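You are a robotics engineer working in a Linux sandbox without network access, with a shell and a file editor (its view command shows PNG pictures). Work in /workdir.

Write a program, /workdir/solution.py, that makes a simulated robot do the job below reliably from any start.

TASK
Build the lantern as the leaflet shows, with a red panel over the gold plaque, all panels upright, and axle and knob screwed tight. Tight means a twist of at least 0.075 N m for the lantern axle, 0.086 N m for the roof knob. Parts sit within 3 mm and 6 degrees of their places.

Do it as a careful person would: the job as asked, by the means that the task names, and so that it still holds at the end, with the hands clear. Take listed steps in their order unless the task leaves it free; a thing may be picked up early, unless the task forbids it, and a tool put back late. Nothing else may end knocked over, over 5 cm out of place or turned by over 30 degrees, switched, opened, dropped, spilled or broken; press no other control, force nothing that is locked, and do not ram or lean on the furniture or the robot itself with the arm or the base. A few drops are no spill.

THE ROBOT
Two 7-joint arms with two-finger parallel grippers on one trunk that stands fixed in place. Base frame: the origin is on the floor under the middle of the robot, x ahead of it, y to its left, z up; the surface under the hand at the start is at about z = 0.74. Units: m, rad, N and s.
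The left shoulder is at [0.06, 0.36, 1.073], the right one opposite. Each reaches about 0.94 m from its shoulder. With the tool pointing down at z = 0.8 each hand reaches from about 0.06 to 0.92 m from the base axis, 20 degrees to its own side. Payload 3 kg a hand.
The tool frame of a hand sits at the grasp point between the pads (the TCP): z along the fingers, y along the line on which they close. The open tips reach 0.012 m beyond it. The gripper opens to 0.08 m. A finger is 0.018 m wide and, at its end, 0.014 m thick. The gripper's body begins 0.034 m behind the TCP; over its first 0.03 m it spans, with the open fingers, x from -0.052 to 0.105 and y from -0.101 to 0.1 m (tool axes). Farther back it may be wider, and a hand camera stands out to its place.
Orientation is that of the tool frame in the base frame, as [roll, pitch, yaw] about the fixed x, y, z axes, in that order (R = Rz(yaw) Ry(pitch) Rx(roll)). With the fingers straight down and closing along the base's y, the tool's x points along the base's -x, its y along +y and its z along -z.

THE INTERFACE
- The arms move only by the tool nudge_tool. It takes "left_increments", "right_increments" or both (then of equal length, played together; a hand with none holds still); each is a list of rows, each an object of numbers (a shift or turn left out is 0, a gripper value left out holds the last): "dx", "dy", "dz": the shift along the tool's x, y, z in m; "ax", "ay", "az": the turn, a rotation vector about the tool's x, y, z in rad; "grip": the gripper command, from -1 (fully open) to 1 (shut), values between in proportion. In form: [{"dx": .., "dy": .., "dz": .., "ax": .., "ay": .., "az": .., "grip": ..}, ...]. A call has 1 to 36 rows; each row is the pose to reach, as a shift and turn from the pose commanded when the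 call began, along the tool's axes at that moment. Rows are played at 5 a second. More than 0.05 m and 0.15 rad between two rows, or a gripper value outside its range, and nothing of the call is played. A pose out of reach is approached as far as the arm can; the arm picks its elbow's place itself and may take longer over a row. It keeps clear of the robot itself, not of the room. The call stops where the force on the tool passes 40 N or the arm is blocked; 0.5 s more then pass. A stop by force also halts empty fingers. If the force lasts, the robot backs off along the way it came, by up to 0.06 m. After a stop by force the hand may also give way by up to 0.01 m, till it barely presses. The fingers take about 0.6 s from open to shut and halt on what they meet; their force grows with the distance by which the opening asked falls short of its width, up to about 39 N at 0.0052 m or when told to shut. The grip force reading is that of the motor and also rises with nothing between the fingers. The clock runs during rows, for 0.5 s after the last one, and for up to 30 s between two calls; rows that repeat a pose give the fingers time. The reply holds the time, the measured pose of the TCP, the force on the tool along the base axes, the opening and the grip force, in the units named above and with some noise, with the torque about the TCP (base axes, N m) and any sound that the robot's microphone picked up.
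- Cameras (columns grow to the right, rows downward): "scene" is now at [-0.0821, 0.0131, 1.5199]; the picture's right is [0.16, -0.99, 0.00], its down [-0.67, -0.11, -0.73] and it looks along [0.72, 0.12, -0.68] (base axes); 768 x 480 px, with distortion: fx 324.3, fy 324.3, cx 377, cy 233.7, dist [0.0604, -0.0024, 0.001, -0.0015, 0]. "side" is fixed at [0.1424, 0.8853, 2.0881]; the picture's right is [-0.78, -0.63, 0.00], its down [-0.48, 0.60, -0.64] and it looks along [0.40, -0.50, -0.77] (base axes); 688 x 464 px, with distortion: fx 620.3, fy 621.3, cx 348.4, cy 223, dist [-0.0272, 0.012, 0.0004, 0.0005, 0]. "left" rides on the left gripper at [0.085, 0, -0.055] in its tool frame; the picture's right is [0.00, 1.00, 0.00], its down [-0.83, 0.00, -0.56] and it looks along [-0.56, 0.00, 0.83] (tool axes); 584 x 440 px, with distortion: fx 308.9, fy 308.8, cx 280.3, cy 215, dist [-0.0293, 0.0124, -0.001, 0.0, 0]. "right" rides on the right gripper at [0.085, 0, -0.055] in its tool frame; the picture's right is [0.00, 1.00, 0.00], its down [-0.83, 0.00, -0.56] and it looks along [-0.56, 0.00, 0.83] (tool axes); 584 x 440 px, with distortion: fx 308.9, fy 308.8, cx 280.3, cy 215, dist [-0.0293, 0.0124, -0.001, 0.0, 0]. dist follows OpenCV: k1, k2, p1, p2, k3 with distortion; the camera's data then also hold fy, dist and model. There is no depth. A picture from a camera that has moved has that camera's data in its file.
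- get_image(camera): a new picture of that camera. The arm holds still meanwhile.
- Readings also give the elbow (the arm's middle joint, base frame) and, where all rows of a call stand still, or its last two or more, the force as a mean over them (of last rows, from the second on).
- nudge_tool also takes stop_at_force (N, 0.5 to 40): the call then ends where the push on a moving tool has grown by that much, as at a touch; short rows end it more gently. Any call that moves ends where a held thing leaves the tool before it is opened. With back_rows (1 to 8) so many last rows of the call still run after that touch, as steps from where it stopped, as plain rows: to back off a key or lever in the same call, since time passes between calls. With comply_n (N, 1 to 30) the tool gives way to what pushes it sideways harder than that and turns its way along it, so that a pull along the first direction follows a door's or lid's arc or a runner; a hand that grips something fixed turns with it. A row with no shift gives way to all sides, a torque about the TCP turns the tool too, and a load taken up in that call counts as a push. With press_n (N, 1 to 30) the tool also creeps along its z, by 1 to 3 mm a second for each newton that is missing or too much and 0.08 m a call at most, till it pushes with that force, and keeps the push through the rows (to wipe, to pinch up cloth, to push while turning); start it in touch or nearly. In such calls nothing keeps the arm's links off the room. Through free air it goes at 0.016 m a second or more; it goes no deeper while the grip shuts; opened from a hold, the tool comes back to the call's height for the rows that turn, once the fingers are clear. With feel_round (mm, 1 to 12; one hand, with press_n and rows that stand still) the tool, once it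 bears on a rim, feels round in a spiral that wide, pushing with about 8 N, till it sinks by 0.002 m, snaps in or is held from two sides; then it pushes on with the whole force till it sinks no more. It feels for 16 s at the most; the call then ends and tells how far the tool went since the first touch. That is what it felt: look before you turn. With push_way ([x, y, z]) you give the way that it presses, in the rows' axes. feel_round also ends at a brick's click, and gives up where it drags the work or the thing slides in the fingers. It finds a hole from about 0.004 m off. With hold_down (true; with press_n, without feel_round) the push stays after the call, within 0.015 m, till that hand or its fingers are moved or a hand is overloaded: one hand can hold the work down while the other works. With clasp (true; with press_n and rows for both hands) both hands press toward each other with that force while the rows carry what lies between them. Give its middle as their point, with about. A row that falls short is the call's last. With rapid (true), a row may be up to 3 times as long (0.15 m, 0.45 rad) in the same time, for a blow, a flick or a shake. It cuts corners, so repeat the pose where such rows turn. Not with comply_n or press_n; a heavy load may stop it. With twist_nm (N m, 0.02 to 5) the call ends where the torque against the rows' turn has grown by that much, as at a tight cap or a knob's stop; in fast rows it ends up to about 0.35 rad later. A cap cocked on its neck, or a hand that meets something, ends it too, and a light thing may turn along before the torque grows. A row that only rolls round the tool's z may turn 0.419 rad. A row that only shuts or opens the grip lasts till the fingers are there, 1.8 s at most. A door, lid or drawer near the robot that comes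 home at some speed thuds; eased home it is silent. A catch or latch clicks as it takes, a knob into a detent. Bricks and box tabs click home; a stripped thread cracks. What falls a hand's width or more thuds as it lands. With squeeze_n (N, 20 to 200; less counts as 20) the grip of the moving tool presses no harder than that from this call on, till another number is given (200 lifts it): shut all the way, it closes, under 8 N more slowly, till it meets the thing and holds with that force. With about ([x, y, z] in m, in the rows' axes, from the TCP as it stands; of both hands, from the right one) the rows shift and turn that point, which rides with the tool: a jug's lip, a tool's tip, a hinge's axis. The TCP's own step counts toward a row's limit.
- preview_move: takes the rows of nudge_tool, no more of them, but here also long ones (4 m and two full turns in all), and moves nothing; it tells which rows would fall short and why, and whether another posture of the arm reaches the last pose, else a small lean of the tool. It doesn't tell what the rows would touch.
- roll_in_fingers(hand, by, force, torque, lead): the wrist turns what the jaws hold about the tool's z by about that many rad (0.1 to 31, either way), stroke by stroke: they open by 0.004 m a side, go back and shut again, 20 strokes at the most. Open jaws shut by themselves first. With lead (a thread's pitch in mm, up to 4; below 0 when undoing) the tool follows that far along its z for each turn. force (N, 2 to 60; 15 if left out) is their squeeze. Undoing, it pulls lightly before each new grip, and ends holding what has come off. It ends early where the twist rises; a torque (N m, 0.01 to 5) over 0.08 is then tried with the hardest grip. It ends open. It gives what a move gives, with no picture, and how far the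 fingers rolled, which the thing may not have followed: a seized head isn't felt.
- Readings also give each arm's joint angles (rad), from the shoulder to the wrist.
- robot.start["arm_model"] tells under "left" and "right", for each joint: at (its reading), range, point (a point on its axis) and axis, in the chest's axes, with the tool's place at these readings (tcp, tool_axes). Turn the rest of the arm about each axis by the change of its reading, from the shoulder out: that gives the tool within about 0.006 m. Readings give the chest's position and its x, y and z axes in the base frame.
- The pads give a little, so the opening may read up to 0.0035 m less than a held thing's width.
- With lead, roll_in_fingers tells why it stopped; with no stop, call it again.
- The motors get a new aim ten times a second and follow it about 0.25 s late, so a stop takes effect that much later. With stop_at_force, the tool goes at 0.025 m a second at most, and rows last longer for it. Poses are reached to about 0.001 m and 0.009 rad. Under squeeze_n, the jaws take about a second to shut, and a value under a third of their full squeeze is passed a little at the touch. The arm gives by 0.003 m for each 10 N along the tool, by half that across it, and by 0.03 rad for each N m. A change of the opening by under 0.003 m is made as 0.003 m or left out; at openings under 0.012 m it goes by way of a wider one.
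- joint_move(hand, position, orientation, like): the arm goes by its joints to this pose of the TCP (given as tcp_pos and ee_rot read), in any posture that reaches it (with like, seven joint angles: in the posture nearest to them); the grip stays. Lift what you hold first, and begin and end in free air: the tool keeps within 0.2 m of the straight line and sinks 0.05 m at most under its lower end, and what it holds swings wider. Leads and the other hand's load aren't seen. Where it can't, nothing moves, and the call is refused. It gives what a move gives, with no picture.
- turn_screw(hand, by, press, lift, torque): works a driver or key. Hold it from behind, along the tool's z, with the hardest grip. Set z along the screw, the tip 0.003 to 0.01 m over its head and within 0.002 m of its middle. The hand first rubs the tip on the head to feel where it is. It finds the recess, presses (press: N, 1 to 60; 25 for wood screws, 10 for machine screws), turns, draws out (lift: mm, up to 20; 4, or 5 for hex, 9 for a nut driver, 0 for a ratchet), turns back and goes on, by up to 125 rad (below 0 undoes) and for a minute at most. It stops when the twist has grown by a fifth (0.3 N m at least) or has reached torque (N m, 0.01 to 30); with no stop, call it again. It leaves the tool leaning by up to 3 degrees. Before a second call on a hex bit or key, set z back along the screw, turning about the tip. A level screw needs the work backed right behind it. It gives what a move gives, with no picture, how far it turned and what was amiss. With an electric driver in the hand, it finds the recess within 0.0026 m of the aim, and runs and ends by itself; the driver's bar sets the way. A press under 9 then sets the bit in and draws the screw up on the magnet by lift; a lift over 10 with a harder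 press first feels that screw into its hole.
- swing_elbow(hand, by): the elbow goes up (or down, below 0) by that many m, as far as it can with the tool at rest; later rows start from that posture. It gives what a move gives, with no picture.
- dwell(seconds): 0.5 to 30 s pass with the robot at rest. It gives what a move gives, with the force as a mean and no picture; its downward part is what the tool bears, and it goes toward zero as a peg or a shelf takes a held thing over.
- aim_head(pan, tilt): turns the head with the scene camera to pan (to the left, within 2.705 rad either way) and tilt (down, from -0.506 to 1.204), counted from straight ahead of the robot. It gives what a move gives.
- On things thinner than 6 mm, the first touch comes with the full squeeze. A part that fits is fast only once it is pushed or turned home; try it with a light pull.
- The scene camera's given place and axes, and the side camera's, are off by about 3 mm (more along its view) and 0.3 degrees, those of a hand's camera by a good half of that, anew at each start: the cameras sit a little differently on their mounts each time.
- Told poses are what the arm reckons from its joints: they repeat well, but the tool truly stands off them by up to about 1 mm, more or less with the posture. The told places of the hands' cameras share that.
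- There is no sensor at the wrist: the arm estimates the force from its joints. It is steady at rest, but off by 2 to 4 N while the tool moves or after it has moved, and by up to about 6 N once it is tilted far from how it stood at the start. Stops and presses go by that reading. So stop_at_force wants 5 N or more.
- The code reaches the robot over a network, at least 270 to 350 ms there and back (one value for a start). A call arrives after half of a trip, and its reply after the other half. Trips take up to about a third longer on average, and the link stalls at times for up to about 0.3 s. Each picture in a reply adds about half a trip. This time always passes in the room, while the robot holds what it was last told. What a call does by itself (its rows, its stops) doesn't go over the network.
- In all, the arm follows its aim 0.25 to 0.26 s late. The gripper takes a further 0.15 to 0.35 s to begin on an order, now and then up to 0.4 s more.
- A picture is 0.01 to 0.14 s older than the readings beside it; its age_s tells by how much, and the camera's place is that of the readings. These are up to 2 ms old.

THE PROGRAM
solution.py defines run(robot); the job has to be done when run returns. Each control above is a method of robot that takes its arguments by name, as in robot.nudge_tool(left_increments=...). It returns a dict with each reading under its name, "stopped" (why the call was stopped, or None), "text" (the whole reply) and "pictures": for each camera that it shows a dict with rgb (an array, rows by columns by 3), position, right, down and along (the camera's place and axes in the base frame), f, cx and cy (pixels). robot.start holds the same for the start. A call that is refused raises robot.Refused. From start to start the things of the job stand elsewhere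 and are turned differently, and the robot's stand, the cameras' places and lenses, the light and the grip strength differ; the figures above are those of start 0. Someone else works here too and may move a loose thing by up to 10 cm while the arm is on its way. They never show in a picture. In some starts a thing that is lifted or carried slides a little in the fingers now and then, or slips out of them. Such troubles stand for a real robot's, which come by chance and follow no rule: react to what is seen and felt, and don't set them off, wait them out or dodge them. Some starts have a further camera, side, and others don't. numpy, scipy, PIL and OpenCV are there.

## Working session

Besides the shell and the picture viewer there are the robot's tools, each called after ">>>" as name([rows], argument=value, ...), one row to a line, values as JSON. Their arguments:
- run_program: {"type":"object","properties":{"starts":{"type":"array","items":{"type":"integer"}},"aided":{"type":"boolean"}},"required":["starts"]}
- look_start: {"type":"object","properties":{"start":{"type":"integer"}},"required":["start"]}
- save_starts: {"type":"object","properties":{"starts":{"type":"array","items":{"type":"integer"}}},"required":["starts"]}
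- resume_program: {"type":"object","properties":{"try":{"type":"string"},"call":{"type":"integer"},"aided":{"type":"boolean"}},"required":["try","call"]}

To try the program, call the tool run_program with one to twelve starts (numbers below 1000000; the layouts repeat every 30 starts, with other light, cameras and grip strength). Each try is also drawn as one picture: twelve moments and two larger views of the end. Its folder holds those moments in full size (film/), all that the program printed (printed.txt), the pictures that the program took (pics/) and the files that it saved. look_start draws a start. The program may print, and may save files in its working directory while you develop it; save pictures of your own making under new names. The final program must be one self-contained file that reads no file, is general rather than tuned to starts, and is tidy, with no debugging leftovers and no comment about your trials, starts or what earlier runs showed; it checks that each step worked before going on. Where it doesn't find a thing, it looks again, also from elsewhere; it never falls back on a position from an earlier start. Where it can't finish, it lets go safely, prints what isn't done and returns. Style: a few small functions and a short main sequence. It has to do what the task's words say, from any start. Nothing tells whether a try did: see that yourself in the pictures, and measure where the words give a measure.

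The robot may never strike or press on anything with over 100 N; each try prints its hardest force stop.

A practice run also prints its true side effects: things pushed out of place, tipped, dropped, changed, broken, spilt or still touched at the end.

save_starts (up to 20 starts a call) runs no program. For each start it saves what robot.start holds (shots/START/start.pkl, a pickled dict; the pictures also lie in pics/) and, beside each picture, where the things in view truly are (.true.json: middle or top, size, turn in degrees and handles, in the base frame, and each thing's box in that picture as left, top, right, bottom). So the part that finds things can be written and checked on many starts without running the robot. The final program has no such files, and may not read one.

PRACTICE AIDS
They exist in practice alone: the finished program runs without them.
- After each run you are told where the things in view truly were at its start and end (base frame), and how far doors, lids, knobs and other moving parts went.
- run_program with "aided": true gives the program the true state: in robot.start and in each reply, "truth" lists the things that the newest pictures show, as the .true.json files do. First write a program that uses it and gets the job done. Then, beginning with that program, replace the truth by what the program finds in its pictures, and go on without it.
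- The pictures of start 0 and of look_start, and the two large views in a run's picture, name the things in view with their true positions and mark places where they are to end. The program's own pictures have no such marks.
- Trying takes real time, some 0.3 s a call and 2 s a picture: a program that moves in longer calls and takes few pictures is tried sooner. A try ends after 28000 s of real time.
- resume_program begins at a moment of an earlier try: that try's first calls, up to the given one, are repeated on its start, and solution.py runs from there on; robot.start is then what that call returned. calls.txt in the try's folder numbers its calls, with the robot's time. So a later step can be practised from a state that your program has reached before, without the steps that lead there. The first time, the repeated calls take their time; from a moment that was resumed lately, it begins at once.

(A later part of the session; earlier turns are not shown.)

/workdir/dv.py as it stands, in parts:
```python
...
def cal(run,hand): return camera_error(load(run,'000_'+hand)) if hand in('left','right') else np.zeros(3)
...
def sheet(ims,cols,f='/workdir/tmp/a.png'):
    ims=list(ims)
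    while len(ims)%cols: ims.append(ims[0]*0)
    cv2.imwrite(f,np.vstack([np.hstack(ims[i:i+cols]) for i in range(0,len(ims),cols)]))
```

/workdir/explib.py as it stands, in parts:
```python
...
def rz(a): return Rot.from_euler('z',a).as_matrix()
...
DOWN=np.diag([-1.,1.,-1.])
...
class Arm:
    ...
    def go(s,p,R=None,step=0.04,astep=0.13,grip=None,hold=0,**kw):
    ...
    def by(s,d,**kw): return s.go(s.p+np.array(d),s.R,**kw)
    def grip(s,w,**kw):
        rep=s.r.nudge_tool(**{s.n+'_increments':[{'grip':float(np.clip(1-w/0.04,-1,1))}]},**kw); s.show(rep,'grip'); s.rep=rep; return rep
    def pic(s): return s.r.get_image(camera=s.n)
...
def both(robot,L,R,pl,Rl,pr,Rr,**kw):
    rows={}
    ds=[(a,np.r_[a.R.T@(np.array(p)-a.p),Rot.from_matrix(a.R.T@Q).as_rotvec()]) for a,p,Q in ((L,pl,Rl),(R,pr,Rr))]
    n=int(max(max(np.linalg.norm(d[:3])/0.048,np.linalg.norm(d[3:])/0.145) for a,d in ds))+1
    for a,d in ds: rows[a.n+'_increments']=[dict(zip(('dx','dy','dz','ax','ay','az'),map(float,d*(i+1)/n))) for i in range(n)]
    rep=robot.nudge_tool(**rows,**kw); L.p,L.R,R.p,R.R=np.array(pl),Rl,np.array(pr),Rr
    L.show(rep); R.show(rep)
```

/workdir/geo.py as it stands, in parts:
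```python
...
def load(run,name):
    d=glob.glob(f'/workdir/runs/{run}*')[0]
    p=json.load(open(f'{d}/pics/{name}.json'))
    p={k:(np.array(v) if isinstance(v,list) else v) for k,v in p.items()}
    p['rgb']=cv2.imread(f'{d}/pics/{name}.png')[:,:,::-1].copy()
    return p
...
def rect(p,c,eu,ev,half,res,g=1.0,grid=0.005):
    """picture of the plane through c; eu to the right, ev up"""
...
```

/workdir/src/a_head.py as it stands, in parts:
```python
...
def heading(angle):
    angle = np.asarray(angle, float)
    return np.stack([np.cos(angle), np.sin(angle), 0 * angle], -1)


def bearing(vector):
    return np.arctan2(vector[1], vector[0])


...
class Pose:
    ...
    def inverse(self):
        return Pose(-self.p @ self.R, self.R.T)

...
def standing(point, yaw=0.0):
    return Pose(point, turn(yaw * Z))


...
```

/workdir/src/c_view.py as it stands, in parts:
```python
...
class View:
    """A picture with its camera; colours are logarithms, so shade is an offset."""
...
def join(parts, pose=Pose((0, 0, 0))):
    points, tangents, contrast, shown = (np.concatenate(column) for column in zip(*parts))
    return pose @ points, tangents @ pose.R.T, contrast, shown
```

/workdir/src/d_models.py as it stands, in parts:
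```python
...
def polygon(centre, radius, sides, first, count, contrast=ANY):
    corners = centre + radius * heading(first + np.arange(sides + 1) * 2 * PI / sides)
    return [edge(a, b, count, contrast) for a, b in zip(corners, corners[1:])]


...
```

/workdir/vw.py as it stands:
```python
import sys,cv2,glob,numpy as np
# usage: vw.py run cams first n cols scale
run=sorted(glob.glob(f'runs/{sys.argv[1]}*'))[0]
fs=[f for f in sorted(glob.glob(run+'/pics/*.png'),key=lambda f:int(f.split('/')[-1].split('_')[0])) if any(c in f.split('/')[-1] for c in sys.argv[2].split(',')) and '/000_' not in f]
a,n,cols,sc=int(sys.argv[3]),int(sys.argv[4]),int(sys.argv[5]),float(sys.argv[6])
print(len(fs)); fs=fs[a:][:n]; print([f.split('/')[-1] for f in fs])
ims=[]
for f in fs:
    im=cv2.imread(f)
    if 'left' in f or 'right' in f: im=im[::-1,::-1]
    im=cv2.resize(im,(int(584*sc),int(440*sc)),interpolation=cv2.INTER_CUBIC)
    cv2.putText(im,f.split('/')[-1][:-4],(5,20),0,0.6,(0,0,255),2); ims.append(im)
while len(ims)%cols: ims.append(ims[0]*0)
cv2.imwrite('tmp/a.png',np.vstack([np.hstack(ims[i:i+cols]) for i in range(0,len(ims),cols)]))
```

>>> resume_program(try="010_start4", call=14, aided=true)

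```text
start 4: the program ran to its end; ended at 195 s after 93 calls; force stops 0; side effects: none; picture: runs/013_start4/film.png
truly, at the start (base frame, m): lantern base middle [0.632, 0.022, 0.759], turned 0.0 degrees; ring lamp middle [0.775, -0.132, 0.75], turned -168.0 degrees; carp drum middle [0.731, -0.318, 0.775], turned 178.0 degrees; grooved post middle [0.562, 0.405, 0.817], turned 0.0 degrees; grooved post middle [0.562, 0.33, 0.817], turned 0.0 degrees; grooved post middle [0.562, 0.255, 0.817], turned 0.0 degrees; grooved post middle [0.628, 0.405, 0.817], turned 0.0 degrees; grooved post middle [0.628, 0.33, 0.817], turned 0.0 degrees; grooved post middle [0.628, 0.255, 0.817], turned 0.0 degrees; red silk panel middle [0.499, -0.233, 0.809], turned -87.0 degrees; yellow silk panel middle [0.504, -0.343, 0.809], turned -87.0 degrees; red silk panel middle [0.55, -0.23, 0.809], turned -87.0 degrees; yellow silk panel middle [0.556, -0.34, 0.809], turned -87.0 degrees; red silk panel middle [0.602, -0.228, 0.809], turned -87.0 degrees; yellow silk panel middle [0.603, -0.338, 0.809], turned -87.0 degrees; lantern roof middle [0.809, 0.328, 0.767], turned 24.0 degrees
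truly, at the end (base frame, m): lantern base middle [0.629, 0.02, 0.759], turned -9.0 degrees; ring lamp middle [0.775, -0.132, 0.75], turned -168.0 degrees; carp drum middle [0.731, -0.318, 0.775], turned 178.0 degrees; grooved post middle [0.562, 0.405, 0.817], turned 0.0 degrees; grooved post middle [0.562, 0.33, 0.817], turned 0.0 degrees; grooved post middle [0.562, 0.255, 0.817], turned 0.0 degrees; grooved post middle [0.628, 0.405, 0.817], turned 0.0 degrees; grooved post middle [0.628, 0.33, 0.817], turned 0.0 degrees; grooved post middle [0.628, 0.255, 0.817], turned 0.0 degrees; red silk panel middle [0.499, -0.233, 0.809], turned -87.0 degrees; yellow silk panel middle [0.504, -0.343, 0.809], turned -87.0 degrees; red silk panel middle [0.55, -0.23, 0.809], turned -87.0 degrees; yellow silk panel middle [0.556, -0.34, 0.809], turned -87.0 degrees; red silk panel middle [0.602, -0.228, 0.809], turned -87.0 degrees; yellow silk panel middle [0.603, -0.338, 0.809], turned -87.0 degrees; lantern roof middle [0.809, 0.328, 0.767], turned 24.0 degrees
 left t 90.1 cmd [0.6317 0.0262 0.9287] at [0.632, 0.026, 0.928] [3.14, -0.005, 1.253] F [-0.2, 1.7, 1.2] T [-0.43, -0.03, 0.18] open 0.0147 0.1 stop None
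 left t 94.2 cmd [0.6317 0.0262 0.9287] at [0.632, 0.0255, 0.9285] [3.136, 0.002, -3.03] F [2.7, 1.6, 0.6] T [-0.2, 0.32, 0.01] open 0.0147 0.2 stop None
free 0.1 [-0.01, 0.05, -0.01, 0.02, 0.05, 0.05, 0.01, -0.02, 0.09, 0.03] 0.026 [2.1, -0.1, 0.2] -0.258
free -0.1 [-0.04, 0.08, 0.05, -0.05, 0.07, 0.11, 0.11, 0.06, 0.16, 0.14] 0.069 [-0.6, 1.9, 0.9] 0.674
grip left t 120.5 cmd [0.6317 0.0262 0.9287] at [0.6323, 0.0258, 0.9286] [3.14, 0.002, -3.037] F [-0.7, 2.3, 1.0] T [-0.31, 0.01, 0.13] open 0.0073 39.1 stop None
held 0.1 [0.15, 0.16, 0.22, 0.22, 0.23, 0.14, 0.09, 0.17, 0.0, 0.1, 0.06, 0.12, 0.03, 0.04, 0.04, 0.2, 0.0, 0.07, 0.11, -0.06] 0.104 [2.2, 1.0, 1.5] -1.194
held -0.1 [-0.14, 0.04, 0.02, 0.04, 0.03, 0.08, 0.03, -0.05, 0.06, 0.09, 0.12, 0.1] 0.035 [-0.4, -0.4, 0.4] -0.079
held 0.1 [0.08, 0.06, 0.08, 0.12, 0.04, 0.07, 0.09, 0.16, 0.11, 0.18, 0.12, 0.26, 0.14, 0.25, 0.29, 0.27, 0.24, 0.23, 0.24, 0.22] 0.163 [0.2, 1.3, -0.1] -1.934
grip left t 194.9 cmd [0.6317 0.0262 0.9287] at [0.6315, 0.0257, 0.9289] [-3.141, -0.004, 0.454] F [-0.2, 1.6, -0.1] T [-0.2, 0.12, 0.12] open 0.0297 0.0 stop None
```

```bash
cd /workdir && cat > tmp/t1.py <<'EOF'
exec(open('dv.py').read())
from geo import *
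import os
def base_model(x,view):
    parts=polygon(np.zeros(3),0.11,6,0,12,BLUER)
    for k in range(6): parts+=polygon(0.085*heading(k*PI/3),0.0107,3,k*PI/3,3,LIGHTER)
    return join(parts,standing(x[:3],x[3]))
fs=sorted(glob.glob('runs/013_start4/pics/*left.png'),key=lambda f:int(os.path.basename(f)[:3]))
x=np.array([0.6319,0.026,0.7635,-0.03]); ims=[]
for f in fs:
    n=os.path.basename(f)[:-4]; p=load('013',n); v=View(p,cal('010','left')); v.rgb=p['rgb']
    x,s=fit([v],base_model,x,[0.004,0.004,0.001,0.1],(14,10,8,5,3,2))
    tool=v.camera@MOUNT.inverse()
    print(n,x,round(s,2),np.degrees(x[3]).round(1),round(bearing(-tool.R[:,0]),2))
    p['position']=v.camera.p
    ims.append(rect(p,[0.6319,0.026,0.94],-p['right'],[0,0,1],(0.007,0.012),0.00006,0.7))
sheet(ims,8)
EOF
python3 tmp/t1.py
```

```text
048_left [ 0.6317  0.0261  0.7623 -0.0304] 0.87 -1.7 0.11
054_left [ 0.6318  0.0259  0.7619 -0.0304] 0.9 -1.7 -0.29
059_left [ 0.6322  0.0255  0.7618 -0.0432] 0.88 -2.5 -0.69
065_left [ 0.6322  0.025   0.7617 -0.0569] 0.86 -3.3 -1.09
071_left [ 0.632   0.0248  0.7617 -0.0613] 0.9 -3.5 -1.49
076_left [ 0.6312  0.0232  0.7617 -0.1169] 0.92 -6.7 -1.89
080_left [ 0.6311  0.0233  0.7619 -0.1169] 0.9 -6.7 -1.69
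083_left [ 0.631   0.0231  0.7619 -0.1166] 0.9 -6.7 -1.49
086_left [ 0.6321  0.0232  0.7618 -0.1152] 0.86 -6.6 -1.3
090_left [ 0.633   0.0233  0.7617 -0.1145] 0.84 -6.6 -1.1
093_left [ 0.633   0.0234  0.7617 -0.1147] 0.89 -6.6 -0.89
096_left [ 0.633   0.0235  0.7615 -0.1142] 0.9 -6.5 -0.69
102_left [ 0.633   0.0237  0.7617 -0.1144] 0.86 -6.6 -1.09
108_left [ 0.6319  0.0232  0.7619 -0.117 ] 0.91 -6.7 -1.49
113_left [ 0.6308  0.0229  0.762  -0.1239] 0.91 -7.1 -1.89
119_left [ 0.63    0.0235  0.762  -0.1377] 0.84 -7.9 -2.29
124_left [ 0.6286  0.0238  0.762  -0.1562] 0.87 -9.0 -2.69
```

View /workdir/tmp/a.png

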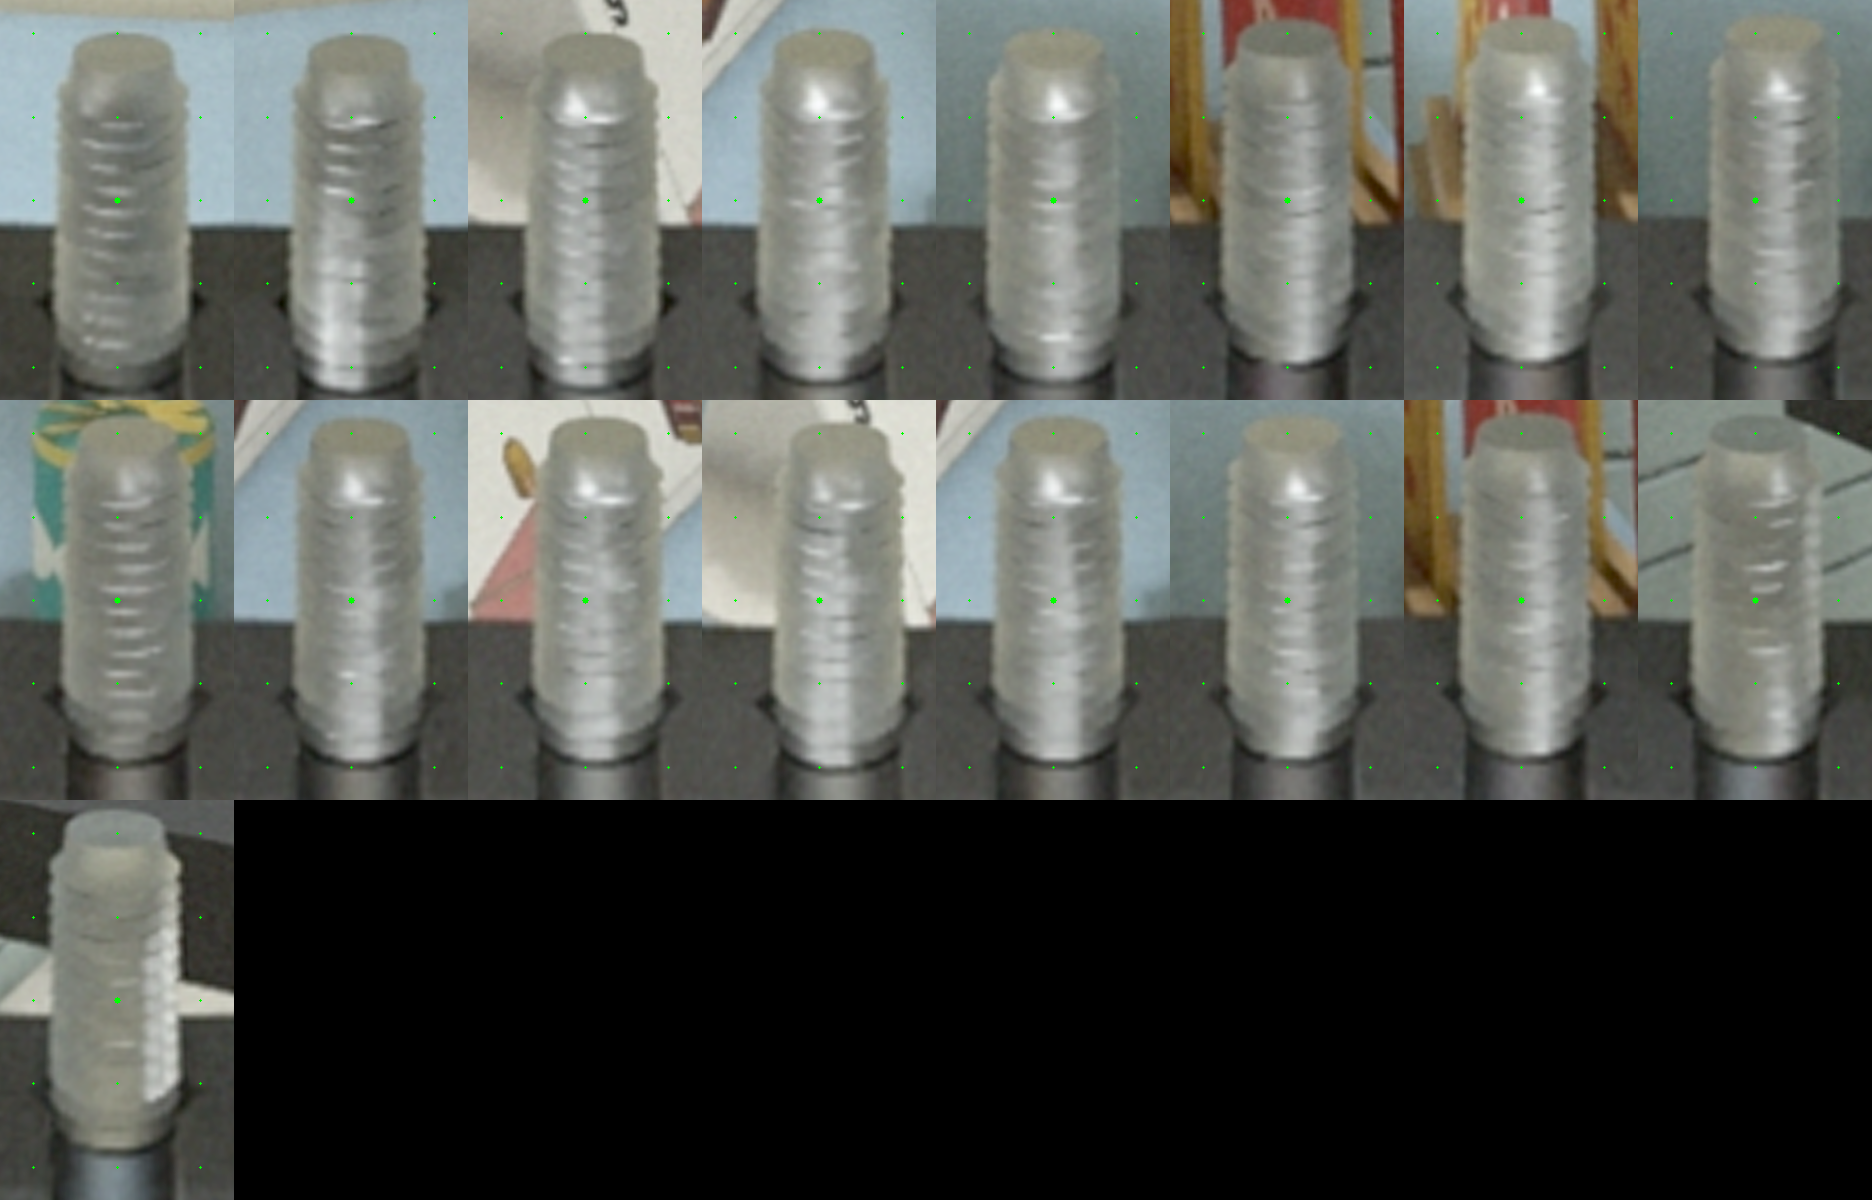

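```bash
cd /workdir && tail -3 runs/013_start4/calls.txt && cat > e.py <<'EOF'
B=np.array([0.6286,0.0238,0])
def run(robot):
    L=Arm(robot,'left'); R=Arm(robot,'right')
    L.grip(0.08); L.by([0,0,0.08]); L.go(L.p,L.R@rz(-1.5))
    both(robot,L,R,[0.5,0.35,1.05],DOWN,[0.775,-0.132,0.85],DOWN)
    R.pic()
    R.go([0.775,-0.132,0.754],hold=1); R.pic()
    R.grip(0,squeeze_n=20); R.pic()
    R.go([0.74,-0.1,0.98]); R.go(B+[0,0,0.975],hold=1); R.pic()
    R.go(B+[0,0,0.92],step=0.005,stop_at_force=6); R.pic()
    R.grip(0.07); R.pic()
    R.go(B+[0,0,1.0]); R.pic(); robot.get_image(camera='scene')
    R.go([0.731,-0.318,0.9]); R.grip(0.08); R.pic()
    R.go([0.731,-0.318,0.80],hold=1); R.pic()
    R.grip(0,squeeze_n=20); R.pic()
    R.go([0.731,-0.318,1.02]); R.go(B+[0,0,1.02],hold=1); R.pic()
    R.go(B+[0,0,0.92],step=0.005,stop_at_force=6); R.pic()
    R.grip(0.07); R.pic()
    R.go(B+[0,0,1.0]); R.pic(); robot.get_image(camera='scene')
EOF
cat explib.py e.py > solution.py
```

```text
105 193.0 s nudge_tool
106 193.3 s get_image
107 194.9 s nudge_tool
```

>>> resume_program(try="013_start4", call=107, aided=true)

```text
start 4: the program ran to its end; ended at 247 s after 36 calls; force stops 0; side effects: none; picture: runs/014_start4/film.png
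truly, at the start (base frame, m): lantern base middle [0.632, 0.022, 0.759], turned 0.0 degrees; ring lamp middle [0.775, -0.132, 0.75], turned -168.0 degrees; carp drum middle [0.731, -0.318, 0.775], turned 178.0 degrees; grooved post middle [0.562, 0.405, 0.817], turned 0.0 degrees; grooved post middle [0.562, 0.33, 0.817], turned 0.0 degrees; grooved post middle [0.562, 0.255, 0.817], turned 0.0 degrees; grooved post middle [0.628, 0.405, 0.817], turned 0.0 degrees; grooved post middle [0.628, 0.33, 0.817], turned 0.0 degrees; grooved post middle [0.628, 0.255, 0.817], turned 0.0 degrees; red silk panel middle [0.499, -0.233, 0.809], turned -87.0 degrees; yellow silk panel middle [0.504, -0.343, 0.809], turned -87.0 degrees; red silk panel middle [0.55, -0.23, 0.809], turned -87.0 degrees; yellow silk panel middle [0.556, -0.34, 0.809], turned -87.0 degrees; red silk panel middle [0.602, -0.228, 0.809], turned -87.0 degrees; yellow silk panel middle [0.603, -0.338, 0.809], turned -87.0 degrees; lantern roof middle [0.809, 0.328, 0.767], turned 24.0 degrees
truly, at the end (base frame, m): lantern base middle [0.629, 0.02, 0.759], turned -9.0 degrees; ring lamp middle [0.63, 0.024, 0.774], turned -164.0 degrees; carp drum middle [0.629, 0.024, 0.839], turned 178.0 degrees; grooved post middle [0.562, 0.405, 0.817], turned 0.0 degrees; grooved post middle [0.562, 0.33, 0.817], turned 0.0 degrees; grooved post middle [0.562, 0.255, 0.817], turned 0.0 degrees; grooved post middle [0.628, 0.405, 0.817], turned 0.0 degrees; grooved post middle [0.628, 0.33, 0.817], turned 0.0 degrees; grooved post middle [0.628, 0.255, 0.817], turned 0.0 degrees; red silk panel middle [0.499, -0.233, 0.809], turned -87.0 degrees; yellow silk panel middle [0.504, -0.343, 0.809], turned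 -87.0 degrees; red silk panel middle [0.55, -0.23, 0.809], turned -87.0 degrees; yellow silk panel middle [0.556, -0.34, 0.809], turned -87.0 degrees; red silk panel middle [0.602, -0.228, 0.809], turned -87.0 degrees; yellow silk panel middle [0.603, -0.338, 0.809], turned -87.0 degrees; lantern roof middle [0.809, 0.328, 0.767], turned 24.0 degrees
.775, -0.1326, 0.7535] [-3.142, 0.0, 3.142] F [0.2, 0.6, 0.7] T [-0.25, 0.04, -0.01] open 0.0801 0.0 stop None
grip right t 208.9 cmd [ 0.775 -0.132  0.754] at [0.7751, -0.1324, 0.754] [-3.142, 0.0, 3.142] F [0.2, 0.7, 0.7] T [-0.22, 0.04, -0.01] open 0.0536 19.8 stop None
 right t 211.5 cmd [ 0.74 -0.1   0.98] at [0.7397, -0.1003, 0.9794] [-3.14, -0.002, 3.142] F [0.1, -0.2, 0.0] T [-0.09, 0.12, 0.01] open 0.0536 19.5 stop None
 right t 213.6 cmd [0.6286 0.0238 0.975 ] at [0.6286, 0.0235, 0.9754] [-3.142, 0.0, 3.14] F [0.6, 0.9, -0.1] T [-0.22, 0.13, 0.11] open 0.0536 19.8 stop None
 right t 217.1 cmd [0.6286 0.0238 0.92  ] at [0.6292, 0.0235, 0.9198] [-3.142, 0.0, 3.142] F [0.6, -0.3, 0.2] T [-0.11, 0.05, 0.2] open 0.0536 19.7 stop None
grip right t 219.0 cmd [0.6286 0.0238 0.92  ] at [0.6293, 0.0236, 0.9201] [-3.142, 0.0, 3.142] F [0.6, -0.2, 0.5] T [-0.13, 0.04, 0.2] open 0.0696 0.1 stop None
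 right t 220.8 cmd [0.6286 0.0238 1.    ] at [0.6289, 0.0231, 1.0003] [-3.142, 0.0, 3.142] F [1.1, 0.6, 0.1] T [-0.28, 0.06, -0.08] open 0.0696 0.0 stop None
 right t 224.6 cmd [ 0.731 -0.318  0.9  ] at [0.7312, -0.3184, 0.8999] [3.138, 0.0, -3.14] F [0.2, 0.1, -0.4] T [-0.11, 0.07, -0.03] open 0.0696 0.1 stop None
grip right t 226.1 cmd [ 0.731 -0.318  0.9  ] at [0.731, -0.3183, 0.8997] [3.141, 0.0, 3.142] F [0.3, -0.4, -0.3] T [0.0, 0.07, 0.03] open 0.0798 0.0 stop None
 right t 228.2 cmd [ 0.731 -0.318  0.8  ] at [0.7311, -0.3185, 0.8] [3.141, 0.0, 3.142] F [-0.3, 0.2, -1.1] T [-0.06, -0.01, -0.05] open 0.0798 0.1 stop None
grip right t 231.2 cmd [ 0.731 -0.318  0.8  ] at [0.731, -0.3184, 0.8002] [3.141, 0.0, 3.142] F [-0.3, 0.4, -1.0] T [-0.08, -0.02, -0.06] open 0.0532 18.7 stop None
 right t 233.8 cmd [ 0.731 -0.318  1.02 ] at [0.7304, -0.318, 1.0199] [3.141, 0.0, 3.14] F [1.3, 0.8, -1.1] T [-0.19, 0.12, 0.03] open 0.0532 18.4 stop None
 right t 236.6 cmd [0.6286 0.0238 1.02  ] at [0.6287, 0.0237, 1.0197] [3.141, 0.0, 3.142] F [0.6, 1.5, -0.4] T [-0.27, 0.16, -0.08] open 0.0532 18.3 stop None
 right t 241.9 cmd [0.6286 0.0238 0.92  ] at [0.6292, 0.024, 0.9194] [3.141, 0.0, 3.142] F [-0.7, 0.4, 0.3] T [-0.1, -0.06, 0.02] open 0.0532 18.3 stop None
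grip right t 243.9 cmd [0.6286 0.0238 0.92  ] at [0.6292, 0.024, 0.9196] [3.141, 0.0, 3.142] F [-0.7, 0.4, 0.6] T [-0.09, -0.07, 0.03] open 0.0703 0.1 stop None
 right t 245.7 cmd [0.6286 0.0238 1.    ] at [0.6289, 0.0236, 1.0001] [3.141, 0.0, 3.142] F [0.8, 0.3, 0.7] T [-0.17, 0.08, 0.13] open 0.0703 0.0 stop None
```

```bash
cd /workdir && grep -c . runs/014_start4/printed.txt; grep '|' runs/014_start4/printed.txt; python3 vw.py 014 right,scene 0 16 4 0.75
```

```text
21
16
['132_right.png', '134_right.png', '137_right.png', '140_right.png', '142_right.png', '144_right.png', '147_right.png', '148_scene.png', '151_right.png', '153_right.png', '155_right.png', '159_right.png', '161_right.png', '163_right.png', '165_right.png', '166_scene.png']
```

View /workdir/tmp/a.png

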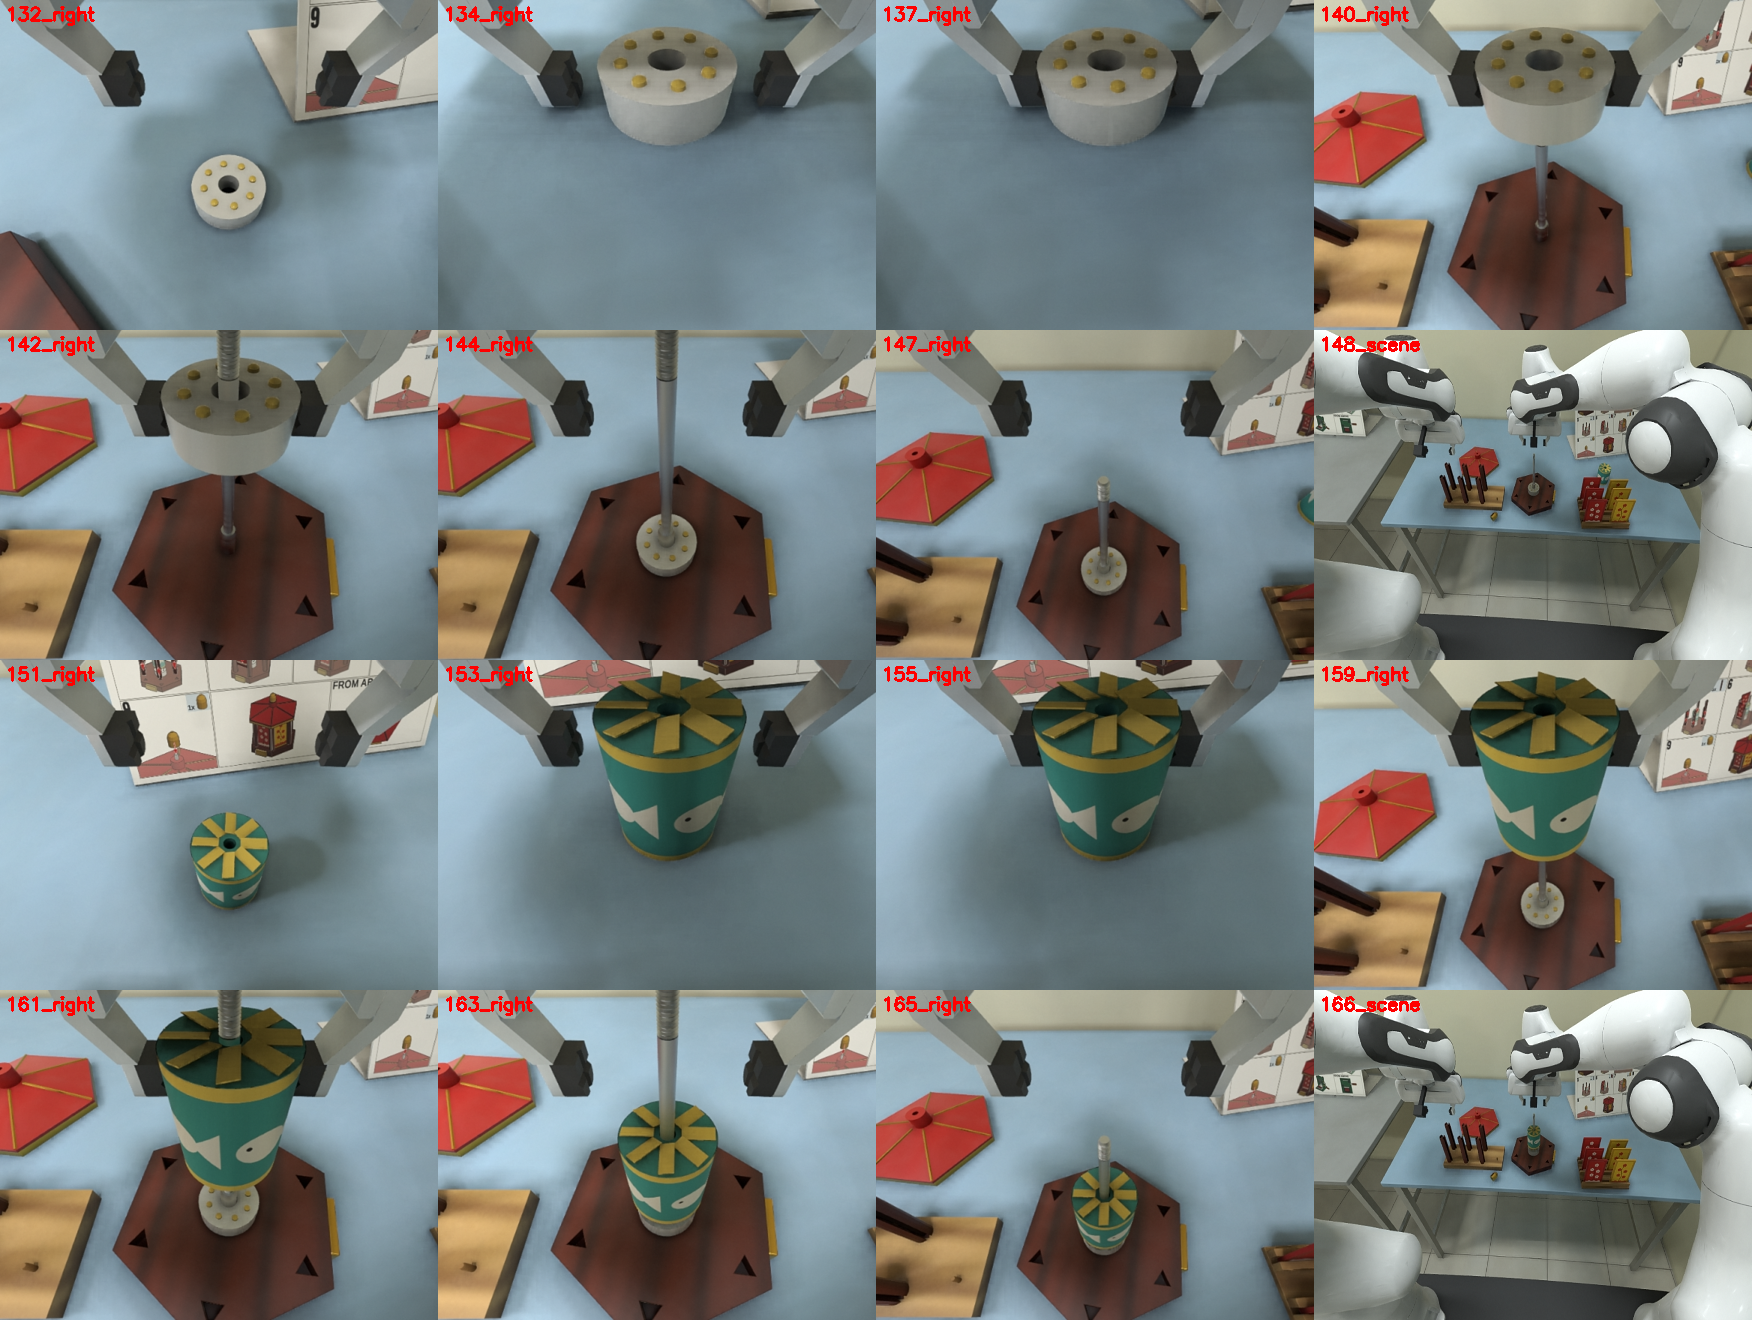

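```bash
cd /workdir && tail -1 runs/014_start4/calls.txt && cat > e.py <<'EOF'
B=np.array([0.6286,0.0238,0]); BY=-0.157
def hd(a): return np.array([np.cos(a),np.sin(a),0])
def wrap(a,p=2*np.pi): return (a+p/2)%p-p/2
def yawto(A,p,yaw,y0):
    n=int(abs(yaw-y0)/2.5)+1; p0=A.p.copy()
    for i in range(n): A.go(p0+(np.array(p)-p0)*(i+1)/n,rz(y0+(yaw-y0)*(i+1)/n)@DOWN,step=0.048,astep=0.145,hold=1)
    return yaw
def run(robot):
    L=Arm(robot,'left'); R=Arm(robot,'right')
    both(robot,L,R,[0.56,0.255,1.0],DOWN,[0.55,-0.35,1.05],DOWN)
    posts=[(0.562,0.255),(0.628,0.255),(0.562,0.33),(0.628,0.33),(0.562,0.405),(0.628,0.405)]
    y=0; d=np.pi/6
    for k,p in zip([5,0,4,3,1,2],posts):
        a=BY+k*np.pi/3
        opts=[wrap(a+np.pi+o*d) for o in (1,-1,5,-5)]
        y2=min(opts,key=lambda v:abs(v+0.6))
        y1=min([wrap(y2-a+j*4*d) for j in range(3)],key=lambda v:abs(v+0.2))
        print('post',k,y1,y2)
        y=yawto(L,[*p,0.96],y1,y); L.grip(0.045); L.pic()
        L.go([*p,0.875],hold=1); L.grip(0,squeeze_n=20); L.pic()
        L.go([*p,0.9],step=0.015); L.go([*p,1.04])
        s=B+0.085*hd(a)
        y=yawto(L,s+[0,0,1.04],y2,y)
        L.go(s+[0,0,0.9],hold=2); L.pic()
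        L.go(s+[0,0,0.872],step=0.004,stop_at_force=8); L.pic()
        L.grip(0.045); L.go(s+[0,0,1.0]); L.pic()
EOF
cat explib.py e.py > solution.py
```

```text
143 246.5 s get_image
```

>>> resume_program(try="014_start4", call=143, aided=true)

```text
start 4: the program ran to its end; ended at 388 s after 97 calls; force stops 1, the hardest at 40 N; side effects: lantern post5 on the floor; picture: runs/015_start4/film.png
truly, at the start (base frame, m): lantern base middle [0.632, 0.022, 0.759], turned 0.0 degrees; ring lamp middle [0.775, -0.132, 0.75], turned -168.0 degrees; carp drum middle [0.731, -0.318, 0.775], turned 178.0 degrees; grooved post middle [0.562, 0.405, 0.817], turned 0.0 degrees; grooved post middle [0.562, 0.33, 0.817], turned 0.0 degrees; grooved post middle [0.562, 0.255, 0.817], turned 0.0 degrees; grooved post middle [0.628, 0.405, 0.817], turned 0.0 degrees; grooved post middle [0.628, 0.33, 0.817], turned 0.0 degrees; grooved post middle [0.628, 0.255, 0.817], turned 0.0 degrees; red silk panel middle [0.499, -0.233, 0.809], turned -87.0 degrees; yellow silk panel middle [0.504, -0.343, 0.809], turned -87.0 degrees; red silk panel middle [0.55, -0.23, 0.809], turned -87.0 degrees; yellow silk panel middle [0.556, -0.34, 0.809], turned -87.0 degrees; red silk panel middle [0.602, -0.228, 0.809], turned -87.0 degrees; yellow silk panel middle [0.603, -0.338, 0.809], turned -87.0 degrees; lantern roof middle [0.809, 0.328, 0.767], turned 24.0 degrees
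truly, at the end (base frame, m): lantern base middle [0.625, -0.034, 0.759], turned -11.0 degrees; ring lamp middle [0.626, -0.029, 0.774], turned -166.0 degrees; carp drum middle [0.625, -0.029, 0.839], turned 176.0 degrees; grooved post middle [0.681, 0.089, 0.809], turned 51.0 degrees; grooved post middle [0.575, -0.043, 0.833], turned -10.0 degrees; grooved post middle [0.761, -0.095, 0.765], turned -120.0 degrees; grooved post middle [0.597, 0.104, 0.809], turned -9.0 degrees; grooved post middle [0.28, 0.171, 0.012], turned 119.0 degrees; grooved post middle [0.797, 0.031, 0.752], turned -82.0 degrees; red silk panel middle [0.499, -0.233, 0.809], turned -87.0 degrees; yellow silk panel middle [0.504, -0.343, 0.809], turned -87.0 degrees; red silk panel middle [0.55, -0.23, 0.809], turned -87.0 degrees; yellow silk panel middle [0.556, -0.34, 0.809], turned -87.0 degrees; red silk panel middle [0.602, -0.228, 0.809], turned -87.0 degrees; yellow silk panel middle [0.603, -0.338, 0.809], turned -87.0 degrees; lantern roof middle [0.809, 0.328, 0.767], turned 24.0 degrees
 0.1 stop None
    | stops so far: 1, the hardest at 40 N
 left t 364.2 cmd [0.6821 0.0899 1.    ] at [0.6813, 0.0894, 0.9993] [-3.14, -0.002, -2.778] F [2.0, 2.5, 1.0] T [-0.39, 0.2, 0.01] open 0.0444 0.0 stop None
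    | stops so far: 1, the hardest at 40 N
post 2 -0.5235987755982983 -0.6805987755982983
 left t 367.2 cmd [0.628 0.405 0.96 ] at [0.6284, 0.4047, 0.959] [-3.141, 0.004, 2.616] F [2.0, -0.1, 0.6] T [-0.02, 0.23, 0.16] open 0.0444 0.0 stop None
    | stops so far: 1, the hardest at 40 N
grip left t 368.3 cmd [0.628 0.405 0.96 ] at [0.6283, 0.405, 0.9593] [3.142, 0.004, 2.618] F [2.6, 0.5, 0.7] T [-0.05, 0.29, 0.15] open 0.0444 0.0 stop None
    | stops so far: 1, the hardest at 40 N
 left t 370.4 cmd [0.628 0.405 0.875] at [0.6288, 0.4043, 0.8747] [3.142, 0.004, 2.618] F [0.6, 1.1, 0.8] T [-0.31, 0.18, 0.15] open 0.0444 0.0 stop None
    | stops so far: 1, the hardest at 40 N
grip left t 372.6 cmd [0.628 0.405 0.875] at [0.6288, 0.4043, 0.8742] [3.142, 0.004, 2.618] F [2.7, 0.5, 1.2] T [-0.31, 0.39, 0.11] open 0.0234 20.1 stop None
    | stops so far: 1, the hardest at 40 N
 left t 374.4 cmd [0.628 0.405 0.9  ] at [0.6287, 0.4047, 0.899] [-3.14, 0.004, 2.618] F [2.4, 0.1, -1.0] T [-0.1, 0.21, -0.04] open 0.0234 19.2 stop None
    | stops so far: 1, the hardest at 40 N
 left t 376.0 cmd [0.628 0.405 1.04 ] at [0.6282, 0.4046, 1.0393] [-3.14, 0.002, 2.618] F [1.4, -0.5, -0.3] T [-0.05, 0.11, 0.03] open 0.0234 19.9 stop None
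    | stops so far: 1, the hardest at 40 N
 left t 378.6 cmd [0.5981 0.1032 1.04  ] at [0.5974, 0.1029, 1.0397] [3.14, 0.002, 2.458] F [2.2, 0.8, -0.6] T [-0.14, 0.17, 0.15] open 0.0234 19.2 stop None
    | stops so far: 1, the hardest at 40 N
 left t 380.6 cmd [0.5981 0.1032 0.9   ] at [0.5977, 0.1027, 0.9001] [3.14, 0.002, 2.456] F [1.9, 0.5, 0.0] T [-0.18, 0.2, 0.07] open 0.0234 19.3 stop None
    | stops so far: 1, the hardest at 40 N
 left t 383.6 cmd [0.5981 0.1032 0.872 ] at [0.5974, 0.1028, 0.8712] [3.14, 0.0, 2.456] F [1.1, 0.3, 1.1] T [-0.19, 0.09, 0.04] open 0.0234 19.3 stop None
    | stops so far: 1, the hardest at 40 N
grip left t 385.5 cmd [0.5981 0.1032 0.872 ] at [0.5975, 0.1028, 0.8717] [3.14, 0.0, 2.456] F [1.9, 0.1, 2.1] T [-0.19, 0.16, 0.05] open 0.0444 0.1 stop None
    | stops so far: 1, the hardest at 40 N
 left t 387.2 cmd [0.5981 0.1032 1.    ] at [0.5973, 0.1027, 0.9998] [3.14, 0.002, 2.456] F [0.9, 1.5, -0.5] T [-0.24, 0.09, 0.07] open 0.0444 0.1 stop None
    | stops so far: 1, the hardest at 40 N
```

```bash
cd /workdir && grep -v 'stops so far' runs/015_start4/printed.txt | head -30 | cut -c1-260; python3 vw.py 015 left 0 15 5 0.6
```

```text
 left t 249.3 cmd [0.56  0.255 1.   ] at [0.5604, 0.2558, 0.9992] [-3.142, 0.002, -3.139] F [2.3, 1.4, 0.8] T [-0.35, 0.3, 0.07] open 0.0798 0.0 stop None
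 right t 249.3 cmd [ 0.55 -0.35  1.05] at [0.5499, -0.3503, 1.05] [3.138, 0.002, 3.141] F [0.1, 1.2, -0.3] T [-0.34, 0.05, 0.02] open 0.0703 0.0 stop None
post 5 0.5235987755982991 -0.6805987755982983
 left t 251.1 cmd [0.562 0.255 0.96 ] at [0.5625, 0.2555, 0.9596] [3.14, 0.0, -2.613] F [1.2, 0.2, 0.8] T [-0.23, 0.12, -0.01] open 0.0798 0.1 stop None
grip left t 252.8 cmd [0.562 0.255 0.96 ] at [0.5624, 0.2555, 0.9598] [3.14, 0.002, -2.615] F [1.3, 0.3, 0.7] T [-0.24, 0.12, 0.01] open 0.0448 0.0 stop None
 left t 254.9 cmd [0.562 0.255 0.875] at [0.5623, 0.2558, 0.8745] [3.14, 0.002, -2.615] F [2.1, 1.5, 0.8] T [-0.32, 0.3, 0.04] open 0.0448 0.0 stop None
grip left t 257.2 cmd [0.562 0.255 0.875] at [0.5623, 0.2558, 0.8747] [-3.141, 0.002, -2.615] F [1.8, 1.2, 1.2] T [-0.32, 0.26, 0.04] open 0.0234 20.1 stop None
 left t 259.1 cmd [0.562 0.255 0.9  ] at [0.5626, 0.2561, 0.8997] [3.14, 0.0, -2.615] F [0.4, 0.3, -1.0] T [-0.23, 0.03, 0.02] open 0.0234 19.2 stop None
 left t 260.7 cmd [0.562 0.255 1.04 ] at [0.5623, 0.2552, 1.0398] [3.14, 0.0, -2.615] F [1.8, -0.3, -0.1] T [-0.16, 0.13, 0.14] open 0.0234 19.4 stop None
 left t 263.5 cmd [ 0.6591 -0.0556  1.04  ] at [0.6603, -0.0555, 1.0388] [3.135, -0.004, 2.463] F [0.7, 1.0, -0.9] T [-0.28, 0.11, 0.11] open 0.0234 19.6 stop None
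 left t 265.1 cmd [ 0.6591 -0.0556  0.9   ] at [0.6652, -0.058, 0.9772] [3.129, 0.017, 2.464] F [1.5, -0.5, 6.0] T [-0.23, 0.08, 0.06] open 0.0234 19.6 stop stopped in row 4 (left hand): the force on the tool passed its limit at 40 N (the readings are from aft
    | stopped in row 4 (left hand): the force on the tool passed its limit at 40 N (the readings are from after the stop); the commanded pose is now the measured one
 left t 267.0 cmd [ 0.6591 -0.0556  0.872 ] at [0.6659, -0.0588, 0.977] [3.129, 0.016, 2.464] F [2.9, -1.4, 4.4] T [-0.25, 0.19, 0.09] open 0.0234 19.2 stop stopped in row 3 (left hand): the force on the tool changed by as much as was asked; the commanded pose
    | stopped in row 3 (left hand): the force on the tool changed by as much as was asked; the commanded pose now lies on the row's line, as far along as the tool got
grip left t 269.8 cmd [ 0.6659 -0.0588  0.977 ] at [0.6662, -0.0585, 0.9774] [3.131, 0.014, 2.465] F [1.4, -0.1, 1.4] T [-0.26, 0.14, 0.05] open 0.0444 0.0 stop None
 left t 271.0 cmd [ 0.6591 -0.0556  1.    ] at [0.6576, -0.0548, 0.999] [3.131, 0.014, 2.465] F [3.2, 0.5, 3.4] T [-0.28, 0.38, 0.16] open 0.0444 0.0 stop None
    | heard: thud
post 0 -0.5235987755982983 -0.6805987755982983
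 left t 273.9 cmd [0.628 0.255 0.96 ] at [0.6262, 0.2561, 0.9591] [-3.138, 0.0, 2.614] F [3.1, 2.1, 0.1] T [-0.36, 0.31, 0.13] open 0.0444 0.0 stop None
grip left t 275.0 cmd [0.628 0.255 0.96 ] at [0.6263, 0.256, 0.959] [-3.138, -0.002, 2.613] F [1.7, 0.9, -0.7] T [-0.24, 0.19, 0.11] open 0.0444 0.1 stop None
 left t 277.1 cmd [0.628 0.255 0.875] at [0.6263, 0.2556, 0.8743] [-3.138, -0.002, 2.613] F [0.2, 0.1, 1.8] T [-0.1, 0.08, 0.09] open 0.0444 0.0 stop None
grip left t 279.3 cmd [0.628 0.255 0.875] at [0.6264, 0.2557, 0.8744] [-3.138, -0.002, 2.613] F [0.2, 0.1, 1.8] T [-0.11, 0.1, 0.08] open 0.0234 19.6 stop None
 left t 281.1 cmd [0.628 0.255 0.9  ] at [0.6267, 0.2559, 0.8995] [-3.138, -0.001, 2.615] F [0.0, -0.9, -0.6] T [-0.12, 0.02, 0.11] open 0.0234 19.6 stop None
 left t 282.8 cmd [0.628 0.255 1.04 ] at [0.6261, 0.2565, 1.0395] [-3.138, -0.002, 2.613] F [1.1, 0.2, -0.4] T [-0.16, 0.15, 0.18] open 0.0234 19.2 stop None
 left t 285.2 cmd [0.7126 0.0105 1.04  ] at [0.711, 0.0113, 1.0387] [-3.14, -0.003, 2.463] F [1.1, 2.0, 1.1] T [-0.32, 0.06, -0.11] open 0.0234 19.6 stop None
 left t 287.2 cmd [0.7126 0.0105 0.9   ] at [0.711, 0.0115, 0.8991] [-3.14, -0.004, 2.465] F [0.7, 0.9, 0.9] T [-0.25, 0.02, 0.16] open 0.0234 19.5 stop None
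 left t 289.8 cmd [0.7126 0.0105 0.872 ] at [0.7112, 0.0107, 0.8902] [-3.14, -0.004, 2.465] F [1.5, 1.4, 1.3] T [-0.32, 0.13, 0.17] open 0.0234 19.4 stop stopped in row 6 (left hand): the force on the tool changed by as much as was asked; the commanded pose no
    | stopped in row 6 (left hand): the force on the tool changed by as much as was asked; the commanded pose now lies on the row's line, as far along as the tool got
grip left t 291.7 cmd [0.7112 0.0107 0.8902] at [0.7113, 0.0108, 0.8902] [-3.14, -0.004, 2.465] F [1.7, 1.6, 1.2] T [-0.3, 0.11, 0.17] open 0.0444 0.1 stop None
 left t 293.1 cmd [0.7126 0.0105 1.    ] at [0.7118, 0.0109, 0.9999] [-3.14, -0.004, 2.465] F [0.8, 2.3, -0.4] T [-0.3, 0.02, 0.09] open 0.0444 0.1 stop None
30
['172_left.png', '175_left.png', '181_left.png', '183_left.png', '186_left.png', '190_left.png', '193_left.png', '198_left.png', '201_left.png', '204_left.png', '207_left.png', '210_left.png', '216_left.png', '218_left.png', '221_left.png']
```

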